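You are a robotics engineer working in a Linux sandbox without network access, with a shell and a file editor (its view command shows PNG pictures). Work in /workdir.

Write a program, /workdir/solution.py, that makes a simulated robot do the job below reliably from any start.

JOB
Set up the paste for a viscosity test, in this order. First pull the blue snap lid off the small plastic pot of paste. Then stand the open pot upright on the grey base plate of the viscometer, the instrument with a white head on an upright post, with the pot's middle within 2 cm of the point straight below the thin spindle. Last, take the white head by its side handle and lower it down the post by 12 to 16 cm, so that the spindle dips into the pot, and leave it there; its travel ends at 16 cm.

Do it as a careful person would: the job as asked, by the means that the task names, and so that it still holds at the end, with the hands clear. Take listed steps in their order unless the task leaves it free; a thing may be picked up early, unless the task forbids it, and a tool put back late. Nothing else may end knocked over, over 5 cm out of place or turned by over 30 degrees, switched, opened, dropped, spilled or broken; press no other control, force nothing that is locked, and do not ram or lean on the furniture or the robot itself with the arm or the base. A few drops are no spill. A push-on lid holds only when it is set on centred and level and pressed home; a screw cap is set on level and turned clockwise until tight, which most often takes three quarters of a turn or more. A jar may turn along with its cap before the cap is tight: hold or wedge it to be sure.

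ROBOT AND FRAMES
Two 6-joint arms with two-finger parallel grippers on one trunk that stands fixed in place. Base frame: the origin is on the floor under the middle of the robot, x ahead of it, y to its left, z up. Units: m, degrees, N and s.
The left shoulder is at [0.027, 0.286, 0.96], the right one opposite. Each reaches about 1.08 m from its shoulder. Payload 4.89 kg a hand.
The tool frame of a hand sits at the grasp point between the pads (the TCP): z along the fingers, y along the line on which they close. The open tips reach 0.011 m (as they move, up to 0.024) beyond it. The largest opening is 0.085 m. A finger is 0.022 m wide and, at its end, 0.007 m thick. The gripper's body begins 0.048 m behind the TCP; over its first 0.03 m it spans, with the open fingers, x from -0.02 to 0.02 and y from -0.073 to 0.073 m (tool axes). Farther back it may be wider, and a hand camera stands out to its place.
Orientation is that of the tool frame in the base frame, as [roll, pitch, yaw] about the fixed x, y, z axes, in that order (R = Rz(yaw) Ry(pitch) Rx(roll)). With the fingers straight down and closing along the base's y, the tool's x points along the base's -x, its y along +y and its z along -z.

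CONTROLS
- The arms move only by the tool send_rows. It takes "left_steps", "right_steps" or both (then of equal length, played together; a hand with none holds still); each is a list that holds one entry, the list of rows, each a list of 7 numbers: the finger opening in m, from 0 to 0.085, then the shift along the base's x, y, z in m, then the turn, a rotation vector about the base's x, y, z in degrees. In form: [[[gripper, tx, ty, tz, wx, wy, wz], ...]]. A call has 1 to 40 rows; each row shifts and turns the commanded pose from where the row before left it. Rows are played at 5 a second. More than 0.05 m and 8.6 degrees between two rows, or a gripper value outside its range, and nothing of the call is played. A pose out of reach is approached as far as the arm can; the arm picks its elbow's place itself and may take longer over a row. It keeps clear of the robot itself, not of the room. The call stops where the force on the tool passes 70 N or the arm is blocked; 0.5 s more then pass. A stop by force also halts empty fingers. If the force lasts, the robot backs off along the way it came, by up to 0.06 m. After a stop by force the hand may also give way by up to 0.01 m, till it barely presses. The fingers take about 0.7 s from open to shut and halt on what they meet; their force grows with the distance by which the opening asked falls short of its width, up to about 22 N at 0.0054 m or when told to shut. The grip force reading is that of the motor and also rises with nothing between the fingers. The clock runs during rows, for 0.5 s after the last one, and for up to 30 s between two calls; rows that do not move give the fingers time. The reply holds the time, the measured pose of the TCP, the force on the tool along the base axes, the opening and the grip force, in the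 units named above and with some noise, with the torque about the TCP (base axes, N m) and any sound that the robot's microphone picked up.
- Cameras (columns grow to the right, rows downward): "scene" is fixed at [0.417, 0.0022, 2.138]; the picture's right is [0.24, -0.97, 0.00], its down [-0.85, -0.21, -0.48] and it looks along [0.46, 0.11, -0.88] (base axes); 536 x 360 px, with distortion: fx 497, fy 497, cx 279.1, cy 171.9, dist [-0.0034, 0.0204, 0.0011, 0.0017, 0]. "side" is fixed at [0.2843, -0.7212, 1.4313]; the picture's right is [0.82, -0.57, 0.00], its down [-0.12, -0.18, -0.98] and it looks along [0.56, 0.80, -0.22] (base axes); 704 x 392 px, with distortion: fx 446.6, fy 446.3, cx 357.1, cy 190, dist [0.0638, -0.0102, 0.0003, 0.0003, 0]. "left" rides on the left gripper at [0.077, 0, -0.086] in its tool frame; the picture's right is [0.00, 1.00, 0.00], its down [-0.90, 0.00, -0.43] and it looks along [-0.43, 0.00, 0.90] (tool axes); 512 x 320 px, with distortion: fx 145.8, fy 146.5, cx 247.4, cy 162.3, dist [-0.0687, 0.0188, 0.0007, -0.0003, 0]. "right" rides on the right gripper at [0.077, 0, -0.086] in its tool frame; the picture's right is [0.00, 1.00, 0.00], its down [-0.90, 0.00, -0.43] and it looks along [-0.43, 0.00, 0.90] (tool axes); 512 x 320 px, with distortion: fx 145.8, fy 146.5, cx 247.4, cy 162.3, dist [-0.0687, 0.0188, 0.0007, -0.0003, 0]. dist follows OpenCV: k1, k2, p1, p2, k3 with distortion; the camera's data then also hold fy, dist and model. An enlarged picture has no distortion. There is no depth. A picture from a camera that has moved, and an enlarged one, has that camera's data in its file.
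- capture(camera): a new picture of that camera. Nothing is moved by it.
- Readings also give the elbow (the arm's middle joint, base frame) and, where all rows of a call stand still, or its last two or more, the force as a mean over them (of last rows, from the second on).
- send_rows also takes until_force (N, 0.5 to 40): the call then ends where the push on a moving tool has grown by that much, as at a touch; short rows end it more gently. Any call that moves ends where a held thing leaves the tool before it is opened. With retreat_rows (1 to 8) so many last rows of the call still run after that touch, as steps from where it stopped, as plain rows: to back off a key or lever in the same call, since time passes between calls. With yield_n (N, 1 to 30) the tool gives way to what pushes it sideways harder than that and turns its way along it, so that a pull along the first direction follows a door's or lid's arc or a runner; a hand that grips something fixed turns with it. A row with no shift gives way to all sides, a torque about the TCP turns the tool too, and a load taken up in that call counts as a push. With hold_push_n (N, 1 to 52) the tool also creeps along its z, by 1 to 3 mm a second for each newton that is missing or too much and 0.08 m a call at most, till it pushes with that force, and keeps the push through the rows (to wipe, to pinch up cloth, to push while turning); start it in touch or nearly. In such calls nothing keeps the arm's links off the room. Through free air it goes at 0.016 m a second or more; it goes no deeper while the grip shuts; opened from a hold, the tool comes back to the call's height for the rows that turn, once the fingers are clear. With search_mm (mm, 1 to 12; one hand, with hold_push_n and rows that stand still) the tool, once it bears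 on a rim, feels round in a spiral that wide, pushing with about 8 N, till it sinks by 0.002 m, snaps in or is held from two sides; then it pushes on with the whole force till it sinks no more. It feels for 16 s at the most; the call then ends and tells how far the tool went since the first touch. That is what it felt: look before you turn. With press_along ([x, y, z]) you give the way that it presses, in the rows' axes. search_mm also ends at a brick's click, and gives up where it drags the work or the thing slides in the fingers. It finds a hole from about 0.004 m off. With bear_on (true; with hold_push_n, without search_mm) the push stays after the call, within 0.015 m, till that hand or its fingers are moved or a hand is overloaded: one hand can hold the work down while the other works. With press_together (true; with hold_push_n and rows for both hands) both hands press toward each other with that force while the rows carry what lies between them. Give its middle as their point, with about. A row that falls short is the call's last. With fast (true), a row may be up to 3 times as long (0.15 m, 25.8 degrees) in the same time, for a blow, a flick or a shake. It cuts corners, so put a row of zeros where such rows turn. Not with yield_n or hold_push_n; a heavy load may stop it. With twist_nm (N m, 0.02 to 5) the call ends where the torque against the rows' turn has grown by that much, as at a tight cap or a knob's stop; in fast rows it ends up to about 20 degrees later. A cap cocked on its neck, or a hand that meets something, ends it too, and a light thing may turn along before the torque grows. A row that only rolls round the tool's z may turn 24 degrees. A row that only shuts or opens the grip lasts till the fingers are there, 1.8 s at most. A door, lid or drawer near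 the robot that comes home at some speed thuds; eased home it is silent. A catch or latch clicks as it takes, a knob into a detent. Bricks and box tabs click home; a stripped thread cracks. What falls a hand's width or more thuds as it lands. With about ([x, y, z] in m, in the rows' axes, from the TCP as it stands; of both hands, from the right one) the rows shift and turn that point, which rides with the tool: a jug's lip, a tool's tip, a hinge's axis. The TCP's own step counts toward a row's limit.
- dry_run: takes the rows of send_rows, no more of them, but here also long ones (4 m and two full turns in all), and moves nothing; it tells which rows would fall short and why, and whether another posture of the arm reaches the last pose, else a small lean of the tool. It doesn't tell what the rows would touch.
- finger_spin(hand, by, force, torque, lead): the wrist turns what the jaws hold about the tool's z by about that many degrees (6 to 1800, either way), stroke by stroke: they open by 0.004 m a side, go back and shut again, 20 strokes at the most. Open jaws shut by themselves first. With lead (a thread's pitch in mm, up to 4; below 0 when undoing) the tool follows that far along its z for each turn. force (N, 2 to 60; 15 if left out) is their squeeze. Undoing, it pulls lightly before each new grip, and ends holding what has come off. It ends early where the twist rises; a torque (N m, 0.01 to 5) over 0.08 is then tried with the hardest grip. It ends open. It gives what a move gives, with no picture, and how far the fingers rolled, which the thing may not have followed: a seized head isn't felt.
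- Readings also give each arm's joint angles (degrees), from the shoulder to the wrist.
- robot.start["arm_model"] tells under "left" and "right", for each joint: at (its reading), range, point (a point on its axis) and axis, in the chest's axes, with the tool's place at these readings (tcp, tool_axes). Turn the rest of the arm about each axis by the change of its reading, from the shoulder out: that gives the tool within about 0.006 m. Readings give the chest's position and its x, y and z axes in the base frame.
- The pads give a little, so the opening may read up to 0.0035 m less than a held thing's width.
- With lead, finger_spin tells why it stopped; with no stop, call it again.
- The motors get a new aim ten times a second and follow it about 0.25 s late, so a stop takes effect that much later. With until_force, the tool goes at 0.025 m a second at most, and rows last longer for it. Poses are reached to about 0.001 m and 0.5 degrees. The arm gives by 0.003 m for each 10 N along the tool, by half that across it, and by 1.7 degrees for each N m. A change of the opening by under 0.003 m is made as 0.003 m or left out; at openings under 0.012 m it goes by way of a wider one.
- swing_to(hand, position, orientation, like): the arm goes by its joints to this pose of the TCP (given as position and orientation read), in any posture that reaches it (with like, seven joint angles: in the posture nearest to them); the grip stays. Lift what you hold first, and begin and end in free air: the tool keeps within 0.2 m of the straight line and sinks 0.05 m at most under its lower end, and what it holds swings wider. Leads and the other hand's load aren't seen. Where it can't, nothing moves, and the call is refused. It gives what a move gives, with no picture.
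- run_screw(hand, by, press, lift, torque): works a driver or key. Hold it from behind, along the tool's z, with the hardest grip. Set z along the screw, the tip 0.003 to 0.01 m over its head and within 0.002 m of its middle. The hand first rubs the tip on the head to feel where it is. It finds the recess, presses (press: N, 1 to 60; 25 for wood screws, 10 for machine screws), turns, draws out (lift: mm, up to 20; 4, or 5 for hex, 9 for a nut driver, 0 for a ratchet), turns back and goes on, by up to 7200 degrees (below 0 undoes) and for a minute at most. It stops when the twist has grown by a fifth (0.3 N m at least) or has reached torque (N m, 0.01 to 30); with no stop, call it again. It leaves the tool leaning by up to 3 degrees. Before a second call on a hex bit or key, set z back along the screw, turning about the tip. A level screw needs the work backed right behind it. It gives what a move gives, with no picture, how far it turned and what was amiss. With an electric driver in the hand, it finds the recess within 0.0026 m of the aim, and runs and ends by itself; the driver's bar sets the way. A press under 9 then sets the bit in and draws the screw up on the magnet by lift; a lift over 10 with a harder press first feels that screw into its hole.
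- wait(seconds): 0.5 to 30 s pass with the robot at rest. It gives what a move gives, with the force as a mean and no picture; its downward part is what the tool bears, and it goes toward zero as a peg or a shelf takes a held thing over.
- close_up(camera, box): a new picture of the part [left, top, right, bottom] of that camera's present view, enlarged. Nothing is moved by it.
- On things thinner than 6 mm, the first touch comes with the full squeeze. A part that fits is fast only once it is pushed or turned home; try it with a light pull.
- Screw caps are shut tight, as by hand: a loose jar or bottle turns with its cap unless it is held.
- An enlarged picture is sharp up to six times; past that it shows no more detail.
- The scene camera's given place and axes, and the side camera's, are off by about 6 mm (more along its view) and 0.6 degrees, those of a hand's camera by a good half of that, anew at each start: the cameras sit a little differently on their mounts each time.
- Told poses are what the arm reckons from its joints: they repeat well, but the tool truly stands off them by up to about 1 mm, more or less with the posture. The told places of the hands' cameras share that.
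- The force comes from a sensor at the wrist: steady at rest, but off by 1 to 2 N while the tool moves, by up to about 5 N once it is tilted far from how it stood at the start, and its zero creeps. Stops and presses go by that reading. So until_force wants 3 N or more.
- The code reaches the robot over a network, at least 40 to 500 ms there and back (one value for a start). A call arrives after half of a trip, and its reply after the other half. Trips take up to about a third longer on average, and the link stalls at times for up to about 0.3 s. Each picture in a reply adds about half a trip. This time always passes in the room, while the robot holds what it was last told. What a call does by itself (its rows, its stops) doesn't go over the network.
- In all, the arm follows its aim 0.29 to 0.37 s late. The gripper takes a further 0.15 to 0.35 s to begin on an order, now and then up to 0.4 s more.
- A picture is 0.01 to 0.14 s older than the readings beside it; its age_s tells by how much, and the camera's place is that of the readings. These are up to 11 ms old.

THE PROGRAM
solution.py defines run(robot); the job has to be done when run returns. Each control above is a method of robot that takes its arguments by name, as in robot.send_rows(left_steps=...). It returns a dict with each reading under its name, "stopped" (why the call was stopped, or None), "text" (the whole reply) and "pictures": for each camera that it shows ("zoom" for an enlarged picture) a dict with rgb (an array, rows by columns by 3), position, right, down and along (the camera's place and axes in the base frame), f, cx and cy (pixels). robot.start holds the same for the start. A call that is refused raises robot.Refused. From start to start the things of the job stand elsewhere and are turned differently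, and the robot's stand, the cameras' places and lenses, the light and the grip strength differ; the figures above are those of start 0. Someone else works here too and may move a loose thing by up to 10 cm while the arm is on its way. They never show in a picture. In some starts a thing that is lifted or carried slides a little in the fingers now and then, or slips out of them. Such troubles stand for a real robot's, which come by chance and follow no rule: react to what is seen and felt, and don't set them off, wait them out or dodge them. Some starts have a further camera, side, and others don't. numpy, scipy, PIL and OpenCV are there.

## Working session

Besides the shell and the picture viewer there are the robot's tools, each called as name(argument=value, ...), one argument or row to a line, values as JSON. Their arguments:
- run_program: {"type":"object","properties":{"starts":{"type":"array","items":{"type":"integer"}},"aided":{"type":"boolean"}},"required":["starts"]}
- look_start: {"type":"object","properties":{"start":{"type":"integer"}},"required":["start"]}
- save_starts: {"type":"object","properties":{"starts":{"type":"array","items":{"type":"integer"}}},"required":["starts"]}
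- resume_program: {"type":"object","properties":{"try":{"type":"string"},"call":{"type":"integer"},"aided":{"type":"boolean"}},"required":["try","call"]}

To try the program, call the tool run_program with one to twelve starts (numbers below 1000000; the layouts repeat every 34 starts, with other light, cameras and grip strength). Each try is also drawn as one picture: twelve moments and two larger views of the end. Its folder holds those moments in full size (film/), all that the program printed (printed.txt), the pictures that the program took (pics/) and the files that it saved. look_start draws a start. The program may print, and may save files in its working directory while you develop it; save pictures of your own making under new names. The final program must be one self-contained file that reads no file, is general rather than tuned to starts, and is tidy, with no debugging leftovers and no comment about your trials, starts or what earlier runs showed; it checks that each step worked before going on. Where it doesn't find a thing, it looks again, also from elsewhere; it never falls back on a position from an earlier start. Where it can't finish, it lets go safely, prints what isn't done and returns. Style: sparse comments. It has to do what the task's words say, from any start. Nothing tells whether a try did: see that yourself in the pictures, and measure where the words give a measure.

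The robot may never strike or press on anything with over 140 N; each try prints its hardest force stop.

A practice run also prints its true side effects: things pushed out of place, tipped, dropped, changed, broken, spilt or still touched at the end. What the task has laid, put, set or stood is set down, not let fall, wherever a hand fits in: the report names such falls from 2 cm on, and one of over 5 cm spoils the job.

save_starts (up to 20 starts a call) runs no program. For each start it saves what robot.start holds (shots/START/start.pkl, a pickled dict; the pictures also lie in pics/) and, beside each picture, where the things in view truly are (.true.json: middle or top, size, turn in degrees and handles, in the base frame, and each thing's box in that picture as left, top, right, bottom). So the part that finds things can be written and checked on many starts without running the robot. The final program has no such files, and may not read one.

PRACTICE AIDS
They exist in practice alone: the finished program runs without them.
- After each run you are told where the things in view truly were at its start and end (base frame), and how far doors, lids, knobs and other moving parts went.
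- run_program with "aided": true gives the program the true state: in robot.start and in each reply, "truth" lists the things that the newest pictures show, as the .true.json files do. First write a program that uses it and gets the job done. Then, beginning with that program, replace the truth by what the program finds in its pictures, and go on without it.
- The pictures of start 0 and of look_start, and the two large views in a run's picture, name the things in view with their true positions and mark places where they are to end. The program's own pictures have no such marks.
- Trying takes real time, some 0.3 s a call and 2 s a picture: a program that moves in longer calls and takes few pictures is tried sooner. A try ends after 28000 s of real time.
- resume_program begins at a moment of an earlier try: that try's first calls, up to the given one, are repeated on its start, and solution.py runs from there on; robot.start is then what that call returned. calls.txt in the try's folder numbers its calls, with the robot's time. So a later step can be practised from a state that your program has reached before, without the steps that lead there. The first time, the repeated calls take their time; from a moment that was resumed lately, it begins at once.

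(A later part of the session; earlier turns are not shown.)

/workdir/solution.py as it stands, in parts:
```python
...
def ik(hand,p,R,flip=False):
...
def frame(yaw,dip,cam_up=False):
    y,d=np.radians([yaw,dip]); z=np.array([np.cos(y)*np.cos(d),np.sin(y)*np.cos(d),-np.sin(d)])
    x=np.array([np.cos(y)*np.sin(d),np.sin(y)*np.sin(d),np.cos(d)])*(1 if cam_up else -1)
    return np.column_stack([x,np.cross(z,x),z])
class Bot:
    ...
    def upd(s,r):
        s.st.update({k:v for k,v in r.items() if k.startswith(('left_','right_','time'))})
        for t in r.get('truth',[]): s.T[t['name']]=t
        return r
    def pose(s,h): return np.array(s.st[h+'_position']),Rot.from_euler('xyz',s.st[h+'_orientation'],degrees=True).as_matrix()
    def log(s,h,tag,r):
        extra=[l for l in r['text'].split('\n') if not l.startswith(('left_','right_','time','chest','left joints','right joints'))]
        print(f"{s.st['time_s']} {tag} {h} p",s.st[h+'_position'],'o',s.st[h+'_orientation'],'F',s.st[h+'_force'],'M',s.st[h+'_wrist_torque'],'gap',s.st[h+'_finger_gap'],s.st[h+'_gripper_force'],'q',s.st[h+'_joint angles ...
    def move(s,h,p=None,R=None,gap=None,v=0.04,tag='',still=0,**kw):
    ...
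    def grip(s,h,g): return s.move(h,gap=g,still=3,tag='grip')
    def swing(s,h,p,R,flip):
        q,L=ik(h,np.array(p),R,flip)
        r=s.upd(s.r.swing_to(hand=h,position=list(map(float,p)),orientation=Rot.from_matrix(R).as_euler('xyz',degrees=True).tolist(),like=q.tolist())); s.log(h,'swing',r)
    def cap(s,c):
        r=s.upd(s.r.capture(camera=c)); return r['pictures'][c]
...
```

View /workdir/dev/t.png

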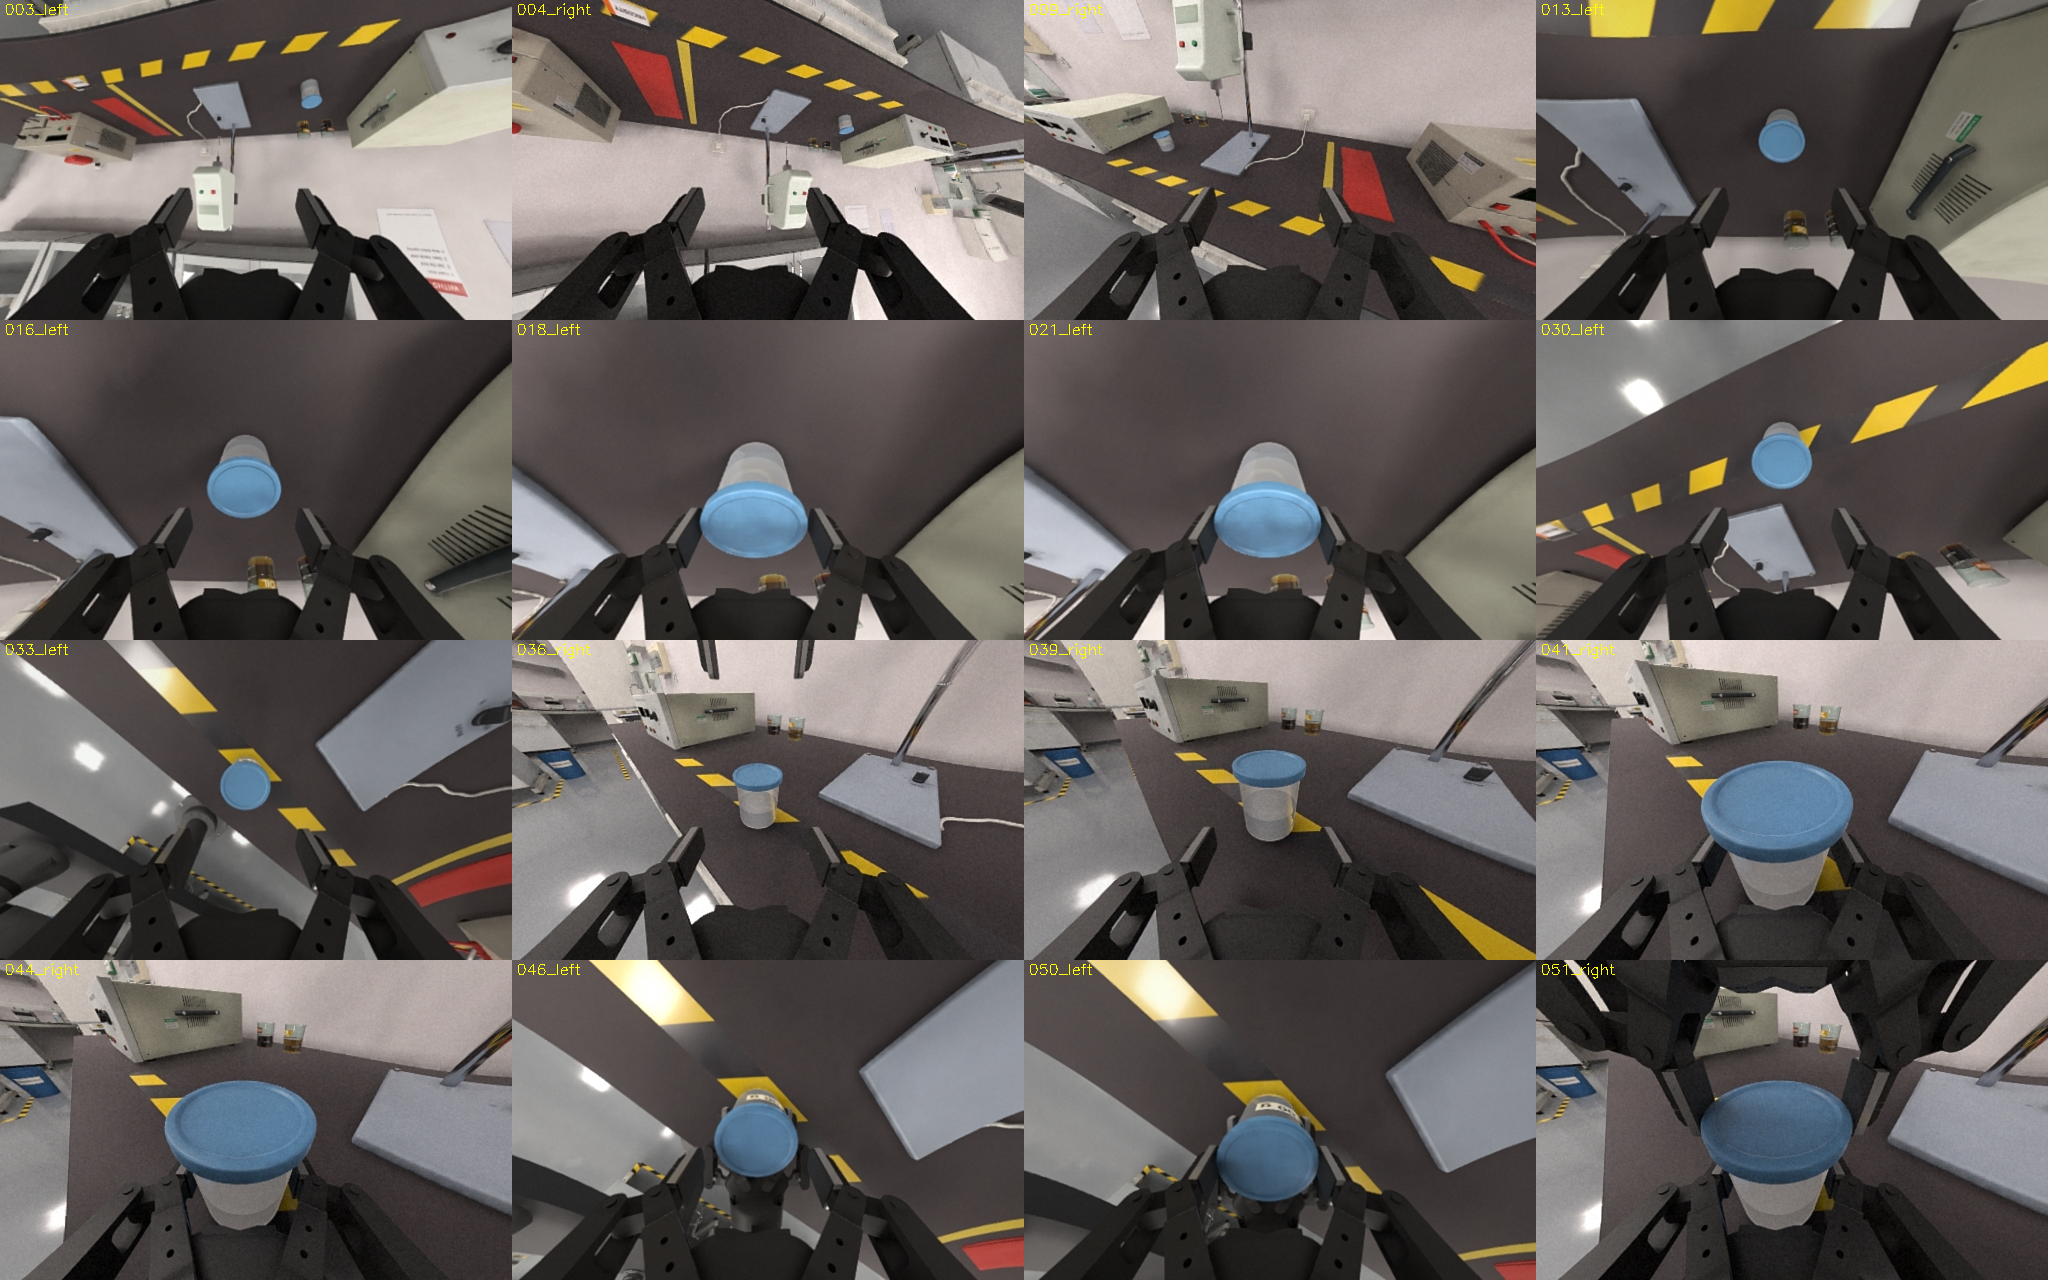

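View /workdir/dev/t2.png

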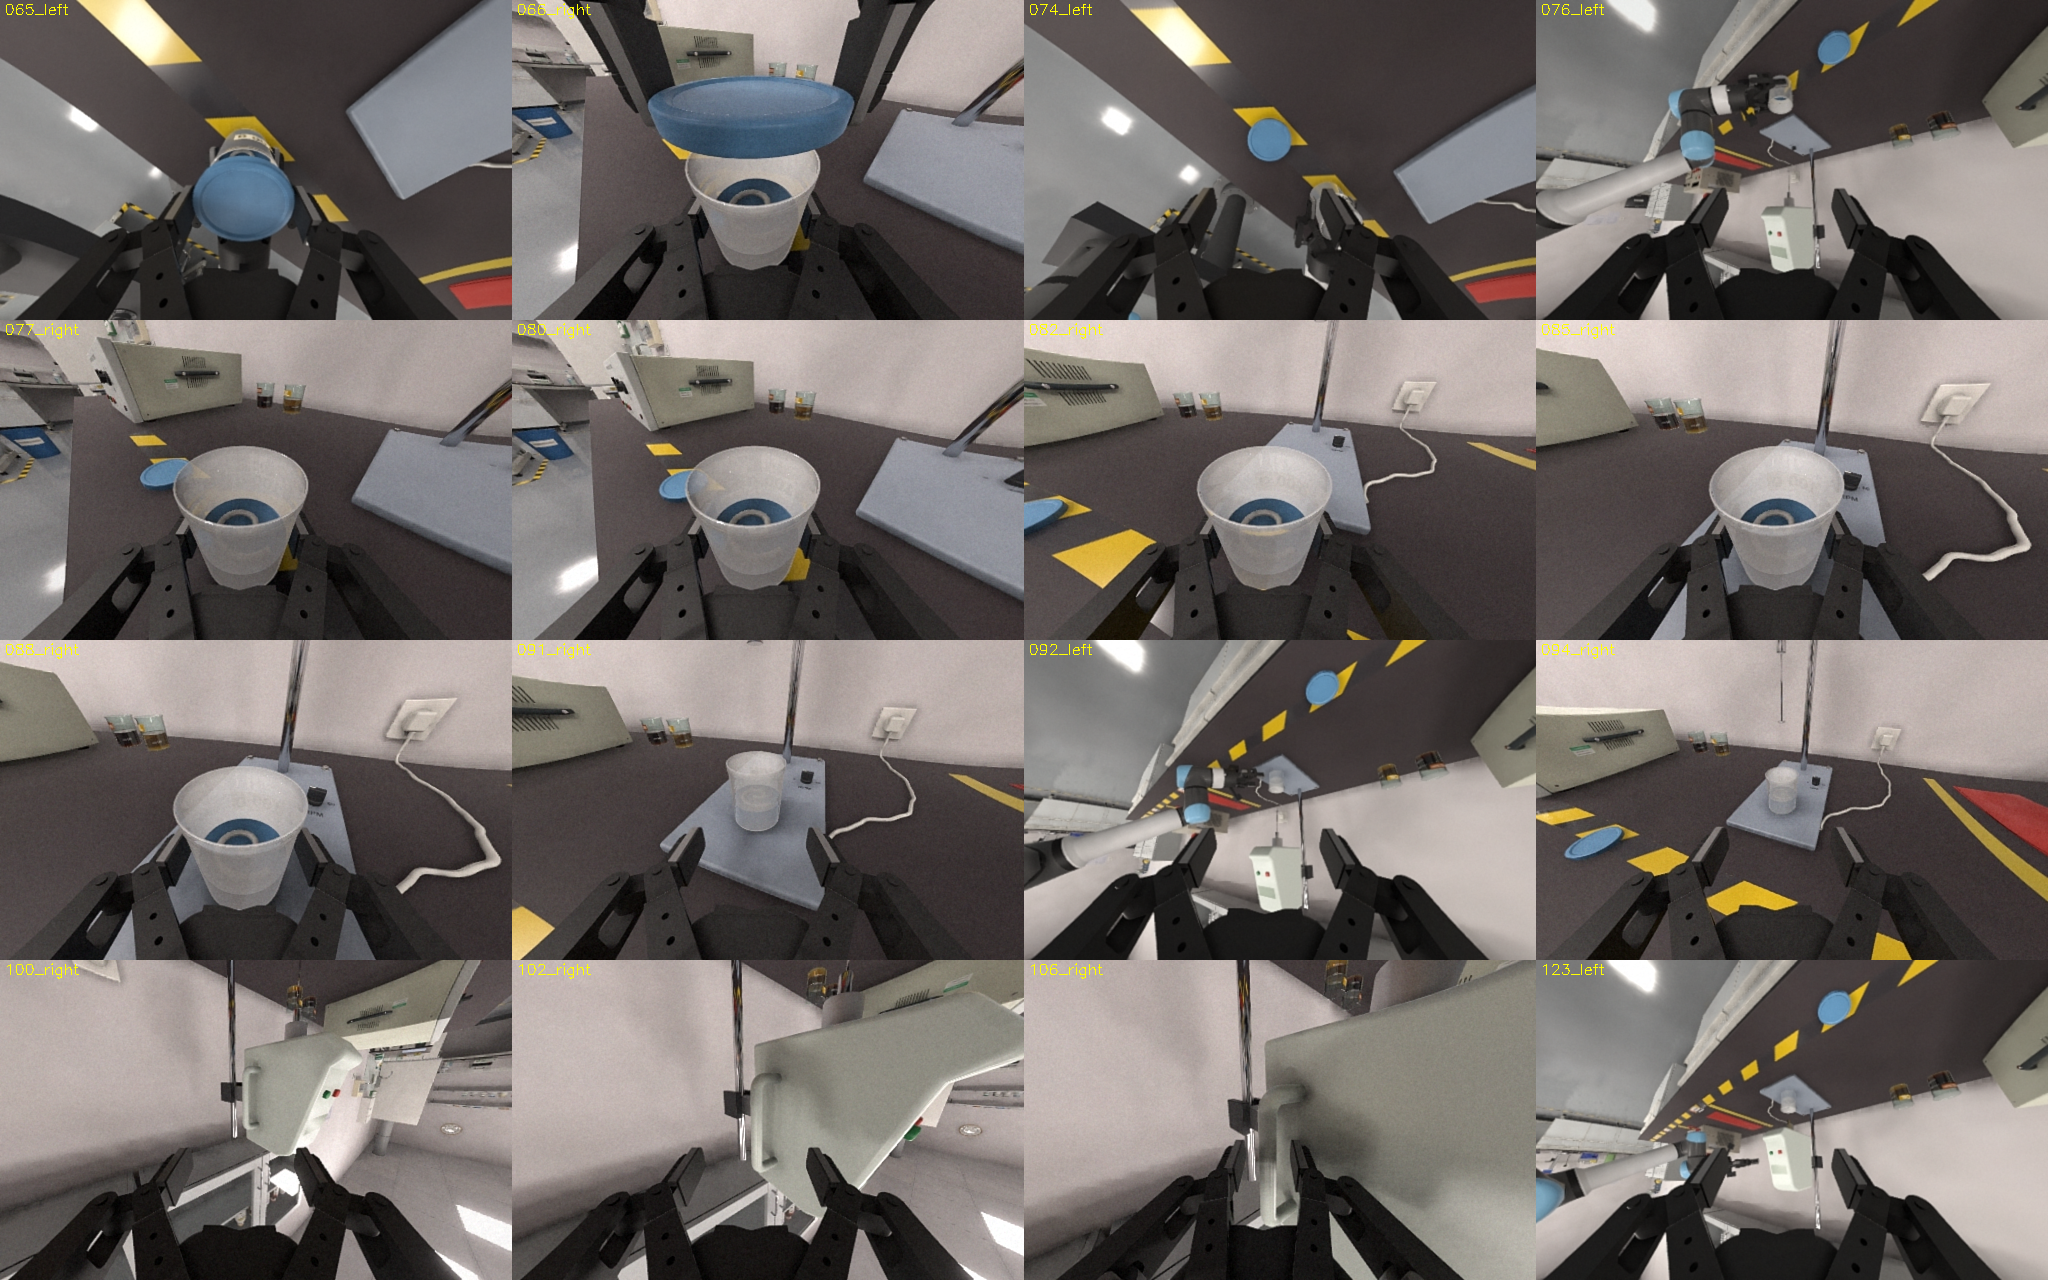

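View /workdir/dev/t3.png

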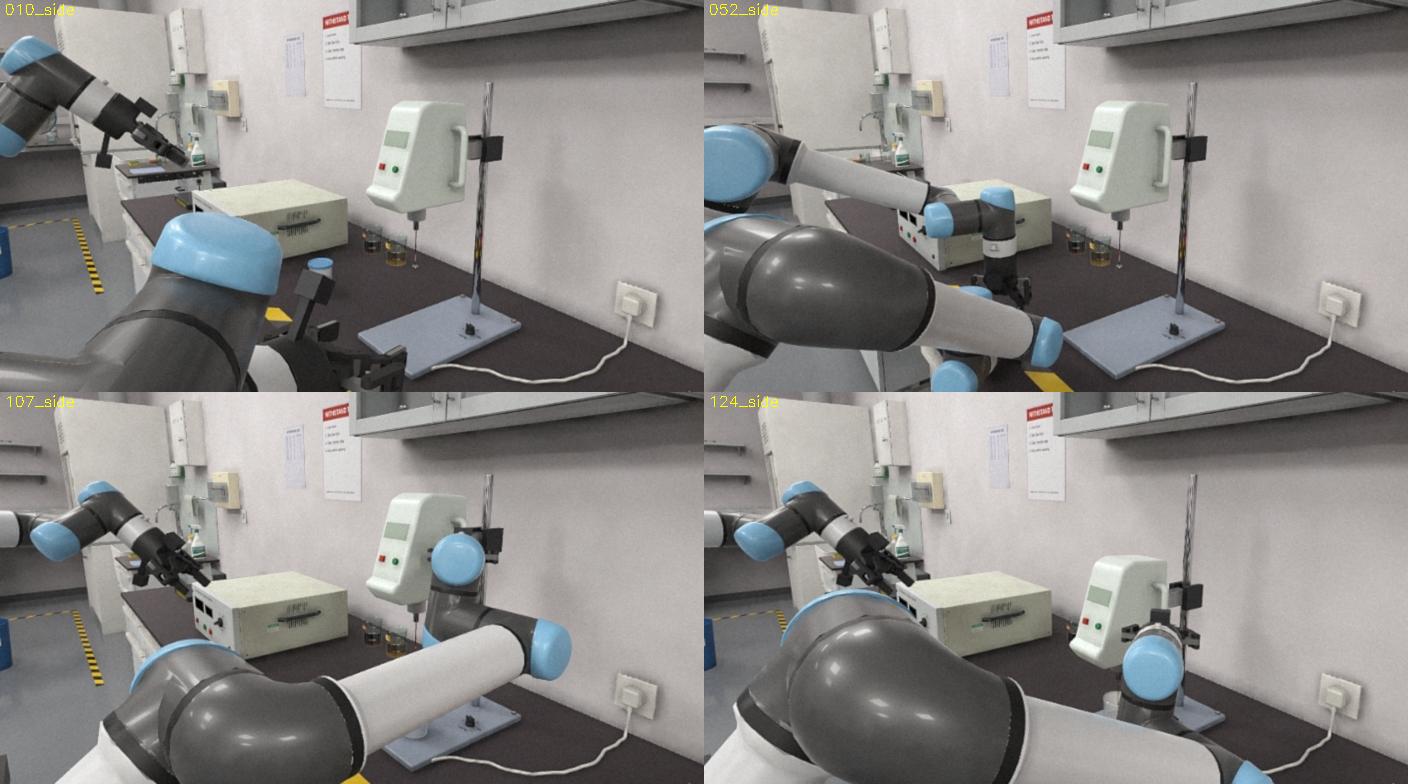

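```bash
cd /workdir; cp solution.py dev/proto1.py; python3 - <<'E'
src=open('solution.py').read()
head=src[:src.index('    def cap(s,c):')]
head=head.replace("s.T={};","s.T={}; s.D=[];")
head=head.replace("""r['stopped'] or '',extra or '')""","""(r['stopped'] or '')[:200],extra or '')""")
tail='''    def keep(s,tag,c,p,r):
        s.D.append(dict(tag=tag,cam=c,pic=p,truth={t['name']:t for t in r.get('truth',[])},T=dict(s.T),st=dict(s.st)))
        pickle.dump(s.D,open('data.pkl','wb'))
    def cap(s,c,tag=''):
        r=s.upd(s.r.capture(camera=c)); p=r['pictures'][c]; s.keep(tag,c,p,r)
        t=s.T['mixing cup']; print('   cap',tag,t['centre'],t['tilt'],s.T.get('lid',{}).get('centre'),s.T.get('lid',{}).get('tilt'))
        return p
    def zoom(s,c,X,rad,tag=''):
        p,R=s.pose(c); o=p+R@[0.077,0,-0.086]; d=R.T@(np.array(X)-o)
        z=d@[-0.43,0,0.903]; x=d[1]/z; y=d@[-0.903,0,-0.43]/z; k=1-0.0687*(x*x+y*y)+0.0188*(x*x+y*y)**2
        u=247.4+145.8*x*k; v=162.3+146.5*y*k; h=max(27,145.8*rad/z); w=1.6*h
        box=[int(max(0,u-w)),int(max(0,v-h)),int(min(512,u+w)),int(min(320,v+h))]
        r=s.upd(s.r.close_up(camera=c,box=box)); s.keep(tag,c,r['pictures']['zoom'],r)
        t=s.T['mixing cup']; print('   zoom',tag,t['centre'],t['tilt'],s.T.get('lid',{}).get('centre'),s.T.get('lid',{}).get('tilt'))
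def run(robot):
    b=Bot(robot); A=np.array
    for c,p in robot.start['pictures'].items(): b.keep('start',c,p,robot.start)
    S=A(b.T['viscometer base']['top']); H=A(b.T['viscometer head']['handles'][0]); BT=S+[-0.087,0,0.425]
    b.move('right',[0.48,-0.25,1.3],frame(15,30)); b.move('left',[0.48,0.2,1.3],frame(-15,30))
    for h in ('left','right'): b.cap(h,'survey')
    b.move('right',[0.68,S[1]-0.15,1.25],frame(35,38)); b.move('left',[0.68,S[1]+0.15,1.25],frame(-35,38))
    for h in ('left','right'): b.cap(h,'visc'); b.zoom(h,BT,0.05,'buttons'); b.zoom(h,S,0.16,'plate')
    b.move('right',[0.45,-0.45,1.25],frame(0,90))
    def plan(top):
        rad=np.degrees(np.arctan2(top[1]-0.42,top[0]-0.06)); want=rad+70*np.clip((top[1]-S[1]-0.3)/0.15,0,1)
        for yaw in np.linspace(want,rad,4):
            for dip in (60,52,45):
                R=frame(yaw,dip)
                if ik('left',top,R)[1]<0.805: return R,yaw,dip
        return R,yaw,dip
    for k in range(4):
        top=A(b.T['mixing cup']['centre'])+[0,0,0.0425]; R,yaw,dip=plan(top); print('plan',yaw,dip)
        b.move('left',top-0.15*R[:,2],R,tag='hover'); b.cap('left','hover1'); 
        if np.linalg.norm(A(b.T['mixing cup']['centre'])[:2]-top[:2])>0.003: continue
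        b.move('left',top-0.07*R[:,2],R,tag='hover'); b.zoom('left',top,0.06,'hover2')
        if np.linalg.norm(A(b.T['mixing cup']['centre'])[:2]-top[:2])>0.003: b.move('left',top-0.15*R[:,2]); continue
        b.move('left',top-[0,0,0.008],R,v=0.01,tag='down',until_force=5); b.cap('left','around')
        if np.linalg.norm(A(b.T['mixing cup']['centre'])[:2]-top[:2])>0.003: b.move('left',top-0.15*R[:,2]); continue
        break
    b.grip('left',0.065)
    p,_=b.pose('left')
    b.move('left',p+[0,0,0.01],v=0.005,tag='lift',still=2)
    W=A([0.72,S[1]+0.15,p[2]])
    if p[1]-S[1]<0.2 and p[0]>0.79: b.move('left',[0.78,p[1]+0.015*np.sign(p[1]-S[1]),p[2]+0.01],v=0.025,tag='carry')
    b.move('left',W+[0,0,0.01],frame(-25,dip),v=0.025,tag='carry'); b.cap('left','carried')
    b.move('left',W-[0,0,0.003],v=0.003,tag='set',until_force=4)
    b.grip('left',0.085)
    p,R=b.pose('left')
    b.move('left',p-0.10*R[:,2],tag='up'); b.cap('left','released')
    if np.linalg.norm(A(b.T['mixing cup']['centre'])[:2]-W[:2])>0.03 or b.T['mixing cup']['tilt']>5: print('LOST'); b.cap('scene','lost'); return
    b.move('left',W+[0,0,0.13],frame(-135,90),tag='turn')
    b.swing('right',[0.55,-0.35,1.15],frame(20,12,True),True)
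    P=A(b.T['mixing cup']['centre'])
    Rr=frame(45,12,True); G=P+[0,0,-0.005]
    b.move('right',G-0.14*Rr[:,2]+[0,0,0.03],Rr,tag='pre')
    b.move('right',G-0.08*Rr[:,2],Rr,tag='pre'); b.zoom('right',P+[0,0,0.03],0.065,'side_pre')
    if np.linalg.norm(A(b.T['mixing cup']['centre'])[:2]-P[:2])>0.003: print('MOVED'); return
    b.move('right',G,Rr,v=0.01,tag='in',until_force=5)
    b.grip('right',0.058); b.cap('right','held_lid')
    b.move('left',P+[0,0,0.0425+0.04],tag='hover'); b.zoom('left',P+[0,0,0.04],0.06,'top')
    b.move('left',P+[0,0,0.0425+0.002],v=0.005,tag='down',until_force=5)
    b.grip('left',0.065)
    p,_=b.pose('left'); b.move('left',p+[0,0,0.028],v=0.004,tag='pull'); print('   right',b.st['right_force'],b.st['right_position'],b.st['right_finger_gap'])
    p,_=b.pose('left')
    D=P+[0.02,0.15,0]
    b.move('left',[D[0],D[1],p[2]],tag='aside')
    b.move('left',[D[0],D[1],0.83+0.025],tag='lower')
    b.move('left',[D[0],D[1],0.83+0.005],v=0.004,tag='set',until_force=4)
    b.grip('left',0.085)
    b.move('left',[D[0],D[1],1.0],tag='up'); b.cap('left','lid_down')
    b.move('left',[0.68,S[1]+0.25,1.2],frame(-45,45),tag='park'); b.cap('right','held_open')
    p,_=b.pose('right')
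    b.move('right',p+[0,0,0.008],v=0.004,tag='lift',still=2)
    R2=frame(20,12,True)
    b.move('right',[0.79,S[1],p[2]+0.008],R2,v=0.02,tag='carry'); b.cap('right','held_open')
    b.move('right',[0.79,S[1],p[2]+0.024],R2,v=0.008,tag='lift')
    b.move('right',[S[0],S[1],p[2]+0.024],R2,v=0.02,tag='carry'); b.cap('right','held_open')
    b.move('right',[S[0],S[1],p[2]+0.008],R2,v=0.003,tag='set',until_force=4)
    b.grip('right',0.085)
    p,_=b.pose('right')
    b.move('right',p-0.10*R2[:,2],v=0.02,tag='out'); b.cap('right','open_out'); b.zoom('right',S+[0,0,0.05],0.075,'open_zoom'); b.cap('left','open_left'); b.zoom('left',S+[0,0,0.05],0.09,'open_zoom')
    b.move('right',p-0.22*R2[:,2]+[0,0,0.05],tag='out')
    b.move('right',[0.55,-0.35,1.15],frame(20,12,True))
    b.swing('right',[0.45,-0.45,1.25],frame(0,90),False)
    Rh=frame(40,8); G=H+[0,0,-0.01]-0.008*Rh[:,2]
    b.move('right',G-0.2*Rh[:,2],Rh,gap=0.04,tag='pre'); b.cap('right','handle_pre')
    b.move('right',G-0.05*Rh[:,2],Rh,tag='pre')
    b.move('right',G,Rh,v=0.01,tag='in',until_force=5)
    b.grip('right',0.0); b.zoom('left',BT,0.06,'buttons_up')
    p,_=b.pose('right'); b.move('right',p-[0,0,0.15],v=0.008,tag='lower',still=0)
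    b.grip('right',0.04)
    p,_=b.pose('right'); b.move('right',p-0.12*Rh[:,2],v=0.02,tag='out'); b.zoom('left',BT-[0,0,0.148],0.06,'buttons_down'); b.zoom('left',S+[0,0,0.05],0.09,'end_zoom')
'''
open('solution.py','w').write(head+tail)
E
cp solution.py dev/proto2.py
```

```text
(no output)
```

run_program(
  starts=[1,2,3,6,9,10,20,21,25,26,28,29],
  aided=true,
)

```text
start 1: the program ran to its end; ended at 140 s after 75 calls; force stops 0; side effects: none; picture: runs/005_start1/film.png
truly, at the start (base frame, m): mixing cup middle [0.646, 0.198, 0.873], turned -4.0 degrees; viscometer base top [0.95, 0.0, 0.846], turned -90.0 degrees; viscometer head middle [0.969, -0.001, 1.282], slid to 0.0 (shut 0.0, open 0.16)
truly, at the end (base frame, m): mixing cup middle [0.95, 0.001, 0.889], turned -34.0 degrees; viscometer base top [0.95, 0.0, 0.846], turned -90.0 degrees; viscometer head middle [0.969, -0.001, 1.135], slid to 0.1469 (shut 0.0, open 0.16); viscometer start button middle [0.868, -0.022, 1.124], slid to -0.0 (shut 0.0, open 0.003); viscometer power button middle [0.868, 0.022, 1.124], slid to -0.0 (shut 0.0, open 0.003); viscometer spindle middle [0.95, 0.0, 0.91], turned to 0.0 degrees (shut 0.0, open 360.0); viscometer speed dial middle [1.08, -0.06, 0.857], turned to 0.0 degrees (shut 0.0, open 160.0); lid middle [0.734, 0.292, 0.835], turned -11.0 degrees; viscometer cord middle [1.148, -0.237, 0.838]
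truly, parts that move: viscometer head slides from 0 (shut) to 160 (open) mm: 0 at the start, 0 to 146.9 on the way, 146.9 at the end; viscometer power button slides from 0 (shut) to 3 (open) mm: -0 at the start, -0 to -0 on the way, -0 at the end; viscometer start button slides from 0 (shut) to 3 (open) mm: -0 at the start, -0 to -0 on the way, -0 at the end; viscometer spindle turns from 0 (shut) to 360 (open) degrees: 0 at the start, 0 to 0 on the way, 0 at the end; third electrical bench drawer slides from 0 (shut) to 360 (open) mm: 0 at the start, 0 to 0 on the way, 0 at the end; viscometer speed dial turns from 0 (shut) to 160 (open) degrees: 0 at the start, 0 to 0 on the way, 0 at the end; fourth electrical bench drawer slides from 0 (shut) to 360 (open) mm: 0 at the start, 0 to 0 on the way, 0 at the end
.2, 0.13, -0.65] gap 0.0853 0.0 q [16.8, 64.1, 0.0, 42.4, 4.1, -87.2, -0.6]   
104.5 out right p [0.858, -0.0337, 0.9056] o [179.9, -77.7, 19.6] F [-4.8, 4.0, 2.4] M [-0.19, 0.13, -0.69] gap 0.0853 0.1 q [16.2, 48.1, 0.0, 70.7, 16.5, -86.7, -0.7]   
   cap open_out [0.95, 0.001, 0.889] 0 [0.734, 0.292, 0.835] 0
   zoom open_zoom [0.95, 0.001, 0.889] 0 [0.734, 0.292, 0.835] 0
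   cap open_left [0.95, 0.001, 0.889] 0 [0.734, 0.292, 0.835] 0
   zoom open_zoom [0.95, 0.001, 0.889] 0 [0.734, 0.292, 0.835] 0
108.6 out right p [0.7467, -0.0737, 0.981] o [-180.0, -77.6, 19.6] F [-4.5, 3.4, 1.8] M [-0.14, 0.06, -0.62] gap 0.0853 0.0 q [15.4, 28.7, 0.0, 92.4, 18.6, -85.9, -0.9]   
111.7  right p [0.5497, -0.349, 1.1506] o [178.6, -78.2, 21.3] F [-4.7, 3.8, 2.2] M [-0.18, 0.11, -0.66] gap 0.0853 0.0 q [-32.1, -16.7, 0.0, 117.3, -8.1, -39.5, -15.0]   
115.4 swing right p [0.4501, -0.4504, 1.2496] o [-179.9, -0.2, 179.7] F [-0.3, 0.3, -0.1] M [-0.06, -0.01, -0.01] gap 0.0853 0.0 q [-24.4, -14.3, 0.0, 86.5, 72.1, 90.1, -24.1]   
118.9 pre right p [0.8421, -0.217, 1.3093] o [-177.9, 82.0, -138.0] F [-5.4, 4.3, 3.2] M [-0.31, 0.15, -0.91] gap 0.0403 0.0 q [-8.2, 25.7, 0.0, 78.6, 182.4, 42.5, -9.2]   
   cap handle_pre [0.95, 0.001, 0.889] 0 [0.734, 0.292, 0.835] 0
122.3 pre right p [0.9561, -0.1218, 1.2873] o [179.3, 82.2, -140.5] F [-5.3, 4.4, 2.6] M [-0.28, 0.11, -0.89] gap 0.0403 0.1 q [0.7, 46.2, 0.0, 48.5, 174.7, 51.0, -6.3]   
125.4 in right p [0.9944, -0.0912, 1.281] o [179.2, 82.1, -140.6] F [-5.3, 4.6, 2.8] M [-0.29, 0.12, -0.92] gap 0.0403 0.3 q [3.0, 55.6, 0.0, 32.1, 167.9, 53.2, -5.8]   
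127.8 grip right p [0.9942, -0.0908, 1.2815] o [-178.8, 82.2, -138.5] F [-8.1, 6.2, 2.8] M [-0.8, 0.2, -0.97] gap 0.0137 28.7 q [3.0, 55.6, 0.0, 32.1, 167.9, 53.2, -6.1]   
   zoom buttons_up [0.95, 0.001, 0.889] 0 [0.734, 0.292, 0.835] 0
133.2 lower right p [0.9938, -0.091, 1.1354] o [-178.1, 82.5, -137.9] F [-7.5, 5.7, 7.9] M [0.05, -0.14, -0.87] gap 0.0137 28.7 q [3.0, 59.4, 0.0, 46.6, 186.6, 53.2, -5.9]   
136.8 grip right p [0.9941, -0.09, 1.1347] o [179.2, 82.2, -140.6] F [-5.2, 4.5, 3.1] M [-0.31, 0.15, -0.9] gap 0.0403 0.1 q [3.1, 59.3, 0.0, 46.6, 186.1, 53.3, -5.8]   
139.0 out right p [0.9028, -0.1667, 1.1481] o [-178.5, 82.0, -138.5] F [-5.1, 4.6, 2.7] M [-0.28, 0.13, -0.91] gap 0.0403 0.0 q [-3.0, 43.0, 0.0, 75.5, 197.6, 47.5, -7.6]   
   zoom buttons_down [0.95, 0.001, 0.889] 0 [0.734, 0.292, 0.835] 0
   zoom end_zoom [0.95, 0.001, 0.889] 0 [0.734, 0.292, 0.835] 0

start 2: the program ran to its end; ended at 114 s after 75 calls; force stops 0; side effects: none; picture: runs/005_start2/film.png
truly, at the start (base frame, m): mixing cup middle [0.88, 0.23, 0.873], turned -94.0 degrees; viscometer base top [0.95, -0.05, 0.846], turned -90.0 degrees; viscometer head middle [0.969, -0.051, 1.282], slid to 0.0 (shut 0.0, open 0.16)
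truly, at the end (base frame, m): mixing cup middle [0.951, -0.049, 0.889], turned -130.0 degrees; viscometer base top [0.95, -0.05, 0.846], turned -90.0 degrees; viscometer head middle [0.969, -0.051, 1.134], slid to 0.1478 (shut 0.0, open 0.16); viscometer start button middle [0.868, -0.072, 1.123], slid to -0.0 (shut 0.0, open 0.003); viscometer power button middle [0.868, -0.028, 1.123], slid to -0.0 (shut 0.0, open 0.003); viscometer spindle middle [0.95, -0.05, 0.91], turned to 0.0 degrees (shut 0.0, open 360.0); viscometer speed dial middle [1.08, -0.11, 0.857], turned to 0.0 degrees (shut 0.0, open 160.0); lid middle [0.74, 0.25, 0.835], turned -104.0 degrees; viscometer cord middle [1.148, -0.287, 0.838]
truly, parts that move: viscometer head slides from 0 (shut) to 160 (open) mm: 0 at the start, 0 to 147.8 on the way, 147.8 at the end; viscometer start button slides from 0 (shut) to 3 (open) mm: -0 at the start, -0 to -0 on the way, -0 at the end; viscometer power button slides from 0 (shut) to 3 (open) mm: -0 at the start, -0 to -0 on the way, -0 at the end; viscometer spindle turns from 0 (shut) to 360 (open) degrees: 0 at the start, 0 to 0 on the way, 0 at the end; third electrical bench drawer slides from 0 (shut) to 360 (open) mm: 0 at the start, 0 to 0 on the way, 0 at the end; viscometer speed dial turns from 0 (shut) to 160 (open) degrees: 0 at the start, 0 to 0 on the way, 0 at the end; fourth electrical bench drawer slides from 0 (shut) to 360 (open) mm: 0 at the start, 0 to 0 on the way, 0 at the end
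, -0.2] M [-0.05, 0.07, -0.06] gap 0.0852 0.0 q [12.7, 60.3, 0.0, 50.3, 8.5, -82.7, -1.5]   
85.5 out right p [0.8587, -0.0839, 0.9057] o [-179.9, -78.0, 20.1] F [2.0, 1.7, -0.5] M [-0.03, 0.03, -0.11] gap 0.0852 0.0 q [11.5, 45.4, 0.0, 76.1, 19.4, -81.5, -1.8]   
   cap open_out [0.951, -0.049, 0.889] 0 [0.74, 0.25, 0.835] 0
   zoom open_zoom [0.951, -0.049, 0.889] 0 [0.74, 0.25, 0.835] 0
   cap open_left [0.951, -0.049, 0.889] 0 [0.74, 0.25, 0.835] 0
   zoom open_zoom [0.951, -0.049, 0.889] 0 [0.74, 0.25, 0.835] 0
87.8 out right p [0.7475, -0.1236, 0.9801] o [-180.0, -78.0, 20.2] F [1.5, 2.0, -0.6] M [-0.04, 0.02, -0.16] gap 0.0852 0.0 q [9.6, 26.1, 0.0, 96.9, 20.8, -79.7, -2.2]   
90.4  right p [0.5502, -0.3499, 1.1498] o [179.8, -77.9, 20.2] F [1.6, 1.4, -0.7] M [-0.02, 0.01, -0.07] gap 0.0852 0.0 q [-32.3, -16.4, 0.0, 117.1, -8.5, -39.3, -15.2]   
93.9 swing right p [0.4498, -0.45, 1.2504] o [-179.9, 0.0, 179.9] F [-0.6, -0.3, 0.0] M [0.05, -0.09, -0.01] gap 0.0852 0.1 q [-24.4, -14.4, 0.0, 86.5, 72.1, 90.1, -24.3]   
97.1 pre right p [0.8417, -0.267, 1.3091] o [179.8, 81.6, -140.0] F [1.5, 0.6, -0.2] M [0.02, 0.01, 0.11] gap 0.04 0.1 q [-13.1, 25.1, 0.0, 79.4, 180.5, 37.5, -11.1]   
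   cap handle_pre [0.951, -0.049, 0.889] 0 [0.74, 0.25, 0.835] 0
98.9 pre right p [0.9565, -0.1718, 1.2873] o [178.8, 82.1, -141.2] F [1.4, 0.7, -1.0] M [0.06, -0.06, 0.09] gap 0.04 0.0 q [-3.2, 44.5, 0.0, 51.5, 175.2, 47.3, -7.2]   
101.7 in right p [0.9944, -0.1408, 1.2813] o [-179.0, 82.4, -139.0] F [1.7, 0.7, -1.6] M [0.09, -0.1, 0.11] gap 0.04 0.1 q [-0.7, 53.0, 0.0, 37.1, 170.2, 49.8, -6.6]   
103.8 grip right p [0.9938, -0.14, 1.2816] o [-176.7, 82.2, -136.7] F [-0.7, 2.4, -1.3] M [-0.29, 0.08, 0.15] gap 0.0136 32.9 q [-0.6, 52.9, 0.0, 37.2, 170.0, 49.8, -7.0]   
   zoom buttons_up [0.951, -0.049, 0.889] 0 [0.74, 0.25, 0.835] 0
108.6 lower right p [0.9938, -0.1399, 1.134] o [-176.1, 82.5, -136.0] F [-0.4, 3.5, 3.9] M [-0.27, 0.13, 0.11] gap 0.0136 31.9 q [-0.6, 57.6, 0.0, 50.4, 188.2, 49.8, -6.9]   
111.7 grip right p [0.9939, -0.1399, 1.1337] o [-176.2, 82.5, -136.1] F [1.9, 1.0, -0.9] M [0.03, 0.0, 0.11] gap 0.0404 0.1 q [-0.6, 57.5, 0.0, 50.5, 188.2, 49.8, -6.9]   
113.7 out right p [0.903, -0.2173, 1.1485] o [-179.2, 82.2, -139.3] F [1.7, 1.1, -0.4] M [0.0, 0.04, 0.08] gap 0.0404 0.0 q [-7.5, 42.2, 0.0, 77.1, 197.8, 43.2, -8.5]   
   zoom buttons_down [0.951, -0.049, 0.889] 0 [0.74, 0.25, 0.835] 0
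   zoom end_zoom [0.951, -0.049, 0.889] 0 [0.74, 0.25, 0.835] 0

start 3: the program ran to its end; ended at 116 s after 75 calls; force stops 0; side effects: none; picture: runs/005_start3/film.png
truly, at the start (base frame, m): mixing cup middle [1.003, 0.115, 0.873], turned 79.0 degrees; viscometer base top [0.95, -0.15, 0.846], turned -90.0 degrees; viscometer head middle [0.969, -0.151, 1.282], slid to 0.0 (shut 0.0, open 0.16)
truly, at the end (base frame, m): mixing cup middle [0.95, -0.15, 0.889], turned 48.0 degrees; viscometer base top [0.95, -0.15, 0.846], turned -90.0 degrees; viscometer head middle [0.969, -0.151, 1.135], slid to 0.1476 (shut 0.0, open 0.16); viscometer start button middle [0.868, -0.172, 1.123], slid to -0.0 (shut 0.0, open 0.003); viscometer power button middle [0.868, -0.128, 1.123], slid to -0.0 (shut 0.0, open 0.003); viscometer spindle middle [0.95, -0.15, 0.91], turned to 0.0 degrees (shut 0.0, open 360.0); viscometer speed dial middle [1.08, -0.21, 0.857], turned to 0.0 degrees (shut 0.0, open 160.0); lid middle [0.743, 0.151, 0.835], turned 74.0 degrees; viscometer cord middle [1.148, -0.387, 0.838]
truly, parts that move: viscometer head slides from 0 (shut) to 160 (open) mm: 0 at the start, 0 to 147.6 on the way, 147.6 at the end; viscometer start button slides from 0 (shut) to 3 (open) mm: -0 at the start, -0 to -0 on the way, -0 at the end; viscometer power button slides from 0 (shut) to 3 (open) mm: -0 at the start, -0 to -0 on the way, -0 at the end; viscometer spindle turns from 0 (shut) to 360 (open) degrees: 0 at the start, 0 to 0 on the way, 0 at the end; viscometer speed dial turns from 0 (shut) to 160 (open) degrees: 0 at the start, 0 to 0 on the way, 0 at the end; third electrical bench drawer slides from 0 (shut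) to 360 (open) mm: 0 at the start, 0 to 0 on the way, 0 at the end; fourth electrical bench drawer slides from 0 (shut) to 360 (open) mm: 0 at the start, 0 to 0 on the way, 0 at the end
p 0.0852 0.1 q [4.7, 55.2, 0.0, 60.6, 13.4, -75.0, -3.2]   
87.7 out right p [0.8584, -0.1834, 0.9052] o [-180.0, -78.1, 20.0] F [-1.7, -0.4, 3.0] M [-0.12, 0.37, -0.06] gap 0.0852 0.0 q [2.2, 41.6, 0.0, 83.5, 22.6, -72.6, -3.8]   
   cap open_out [0.95, -0.15, 0.889] 0 [0.743, 0.151, 0.835] 0
   zoom open_zoom [0.95, -0.15, 0.889] 0 [0.743, 0.151, 0.835] 0
   cap open_left [0.95, -0.15, 0.889] 0 [0.743, 0.151, 0.835] 0
   zoom open_zoom [0.95, -0.15, 0.889] 0 [0.743, 0.151, 0.835] 0
90.1 out right p [0.7472, -0.2231, 0.9802] o [-180.0, -78.1, 19.9] F [-2.9, -0.6, 2.5] M [-0.1, 0.27, -0.11] gap 0.0852 0.1 q [-2.2, 22.3, 0.0, 102.8, 22.3, -68.3, -4.8]   
92.5  right p [0.5505, -0.3497, 1.1497] o [179.8, -78.0, 20.1] F [-2.0, -0.9, 2.8] M [-0.1, 0.33, -0.02] gap 0.0852 0.1 q [-32.2, -16.4, 0.0, 117.2, -8.3, -39.5, -15.0]   
96.1 swing right p [0.4503, -0.4497, 1.2501] o [179.8, 0.0, 179.9] F [-0.8, 0.1, 0.3] M [-0.01, -0.11, -0.01] gap 0.0852 0.1 q [-24.5, -14.4, 0.0, 86.5, 72.1, 89.8, -24.4]   
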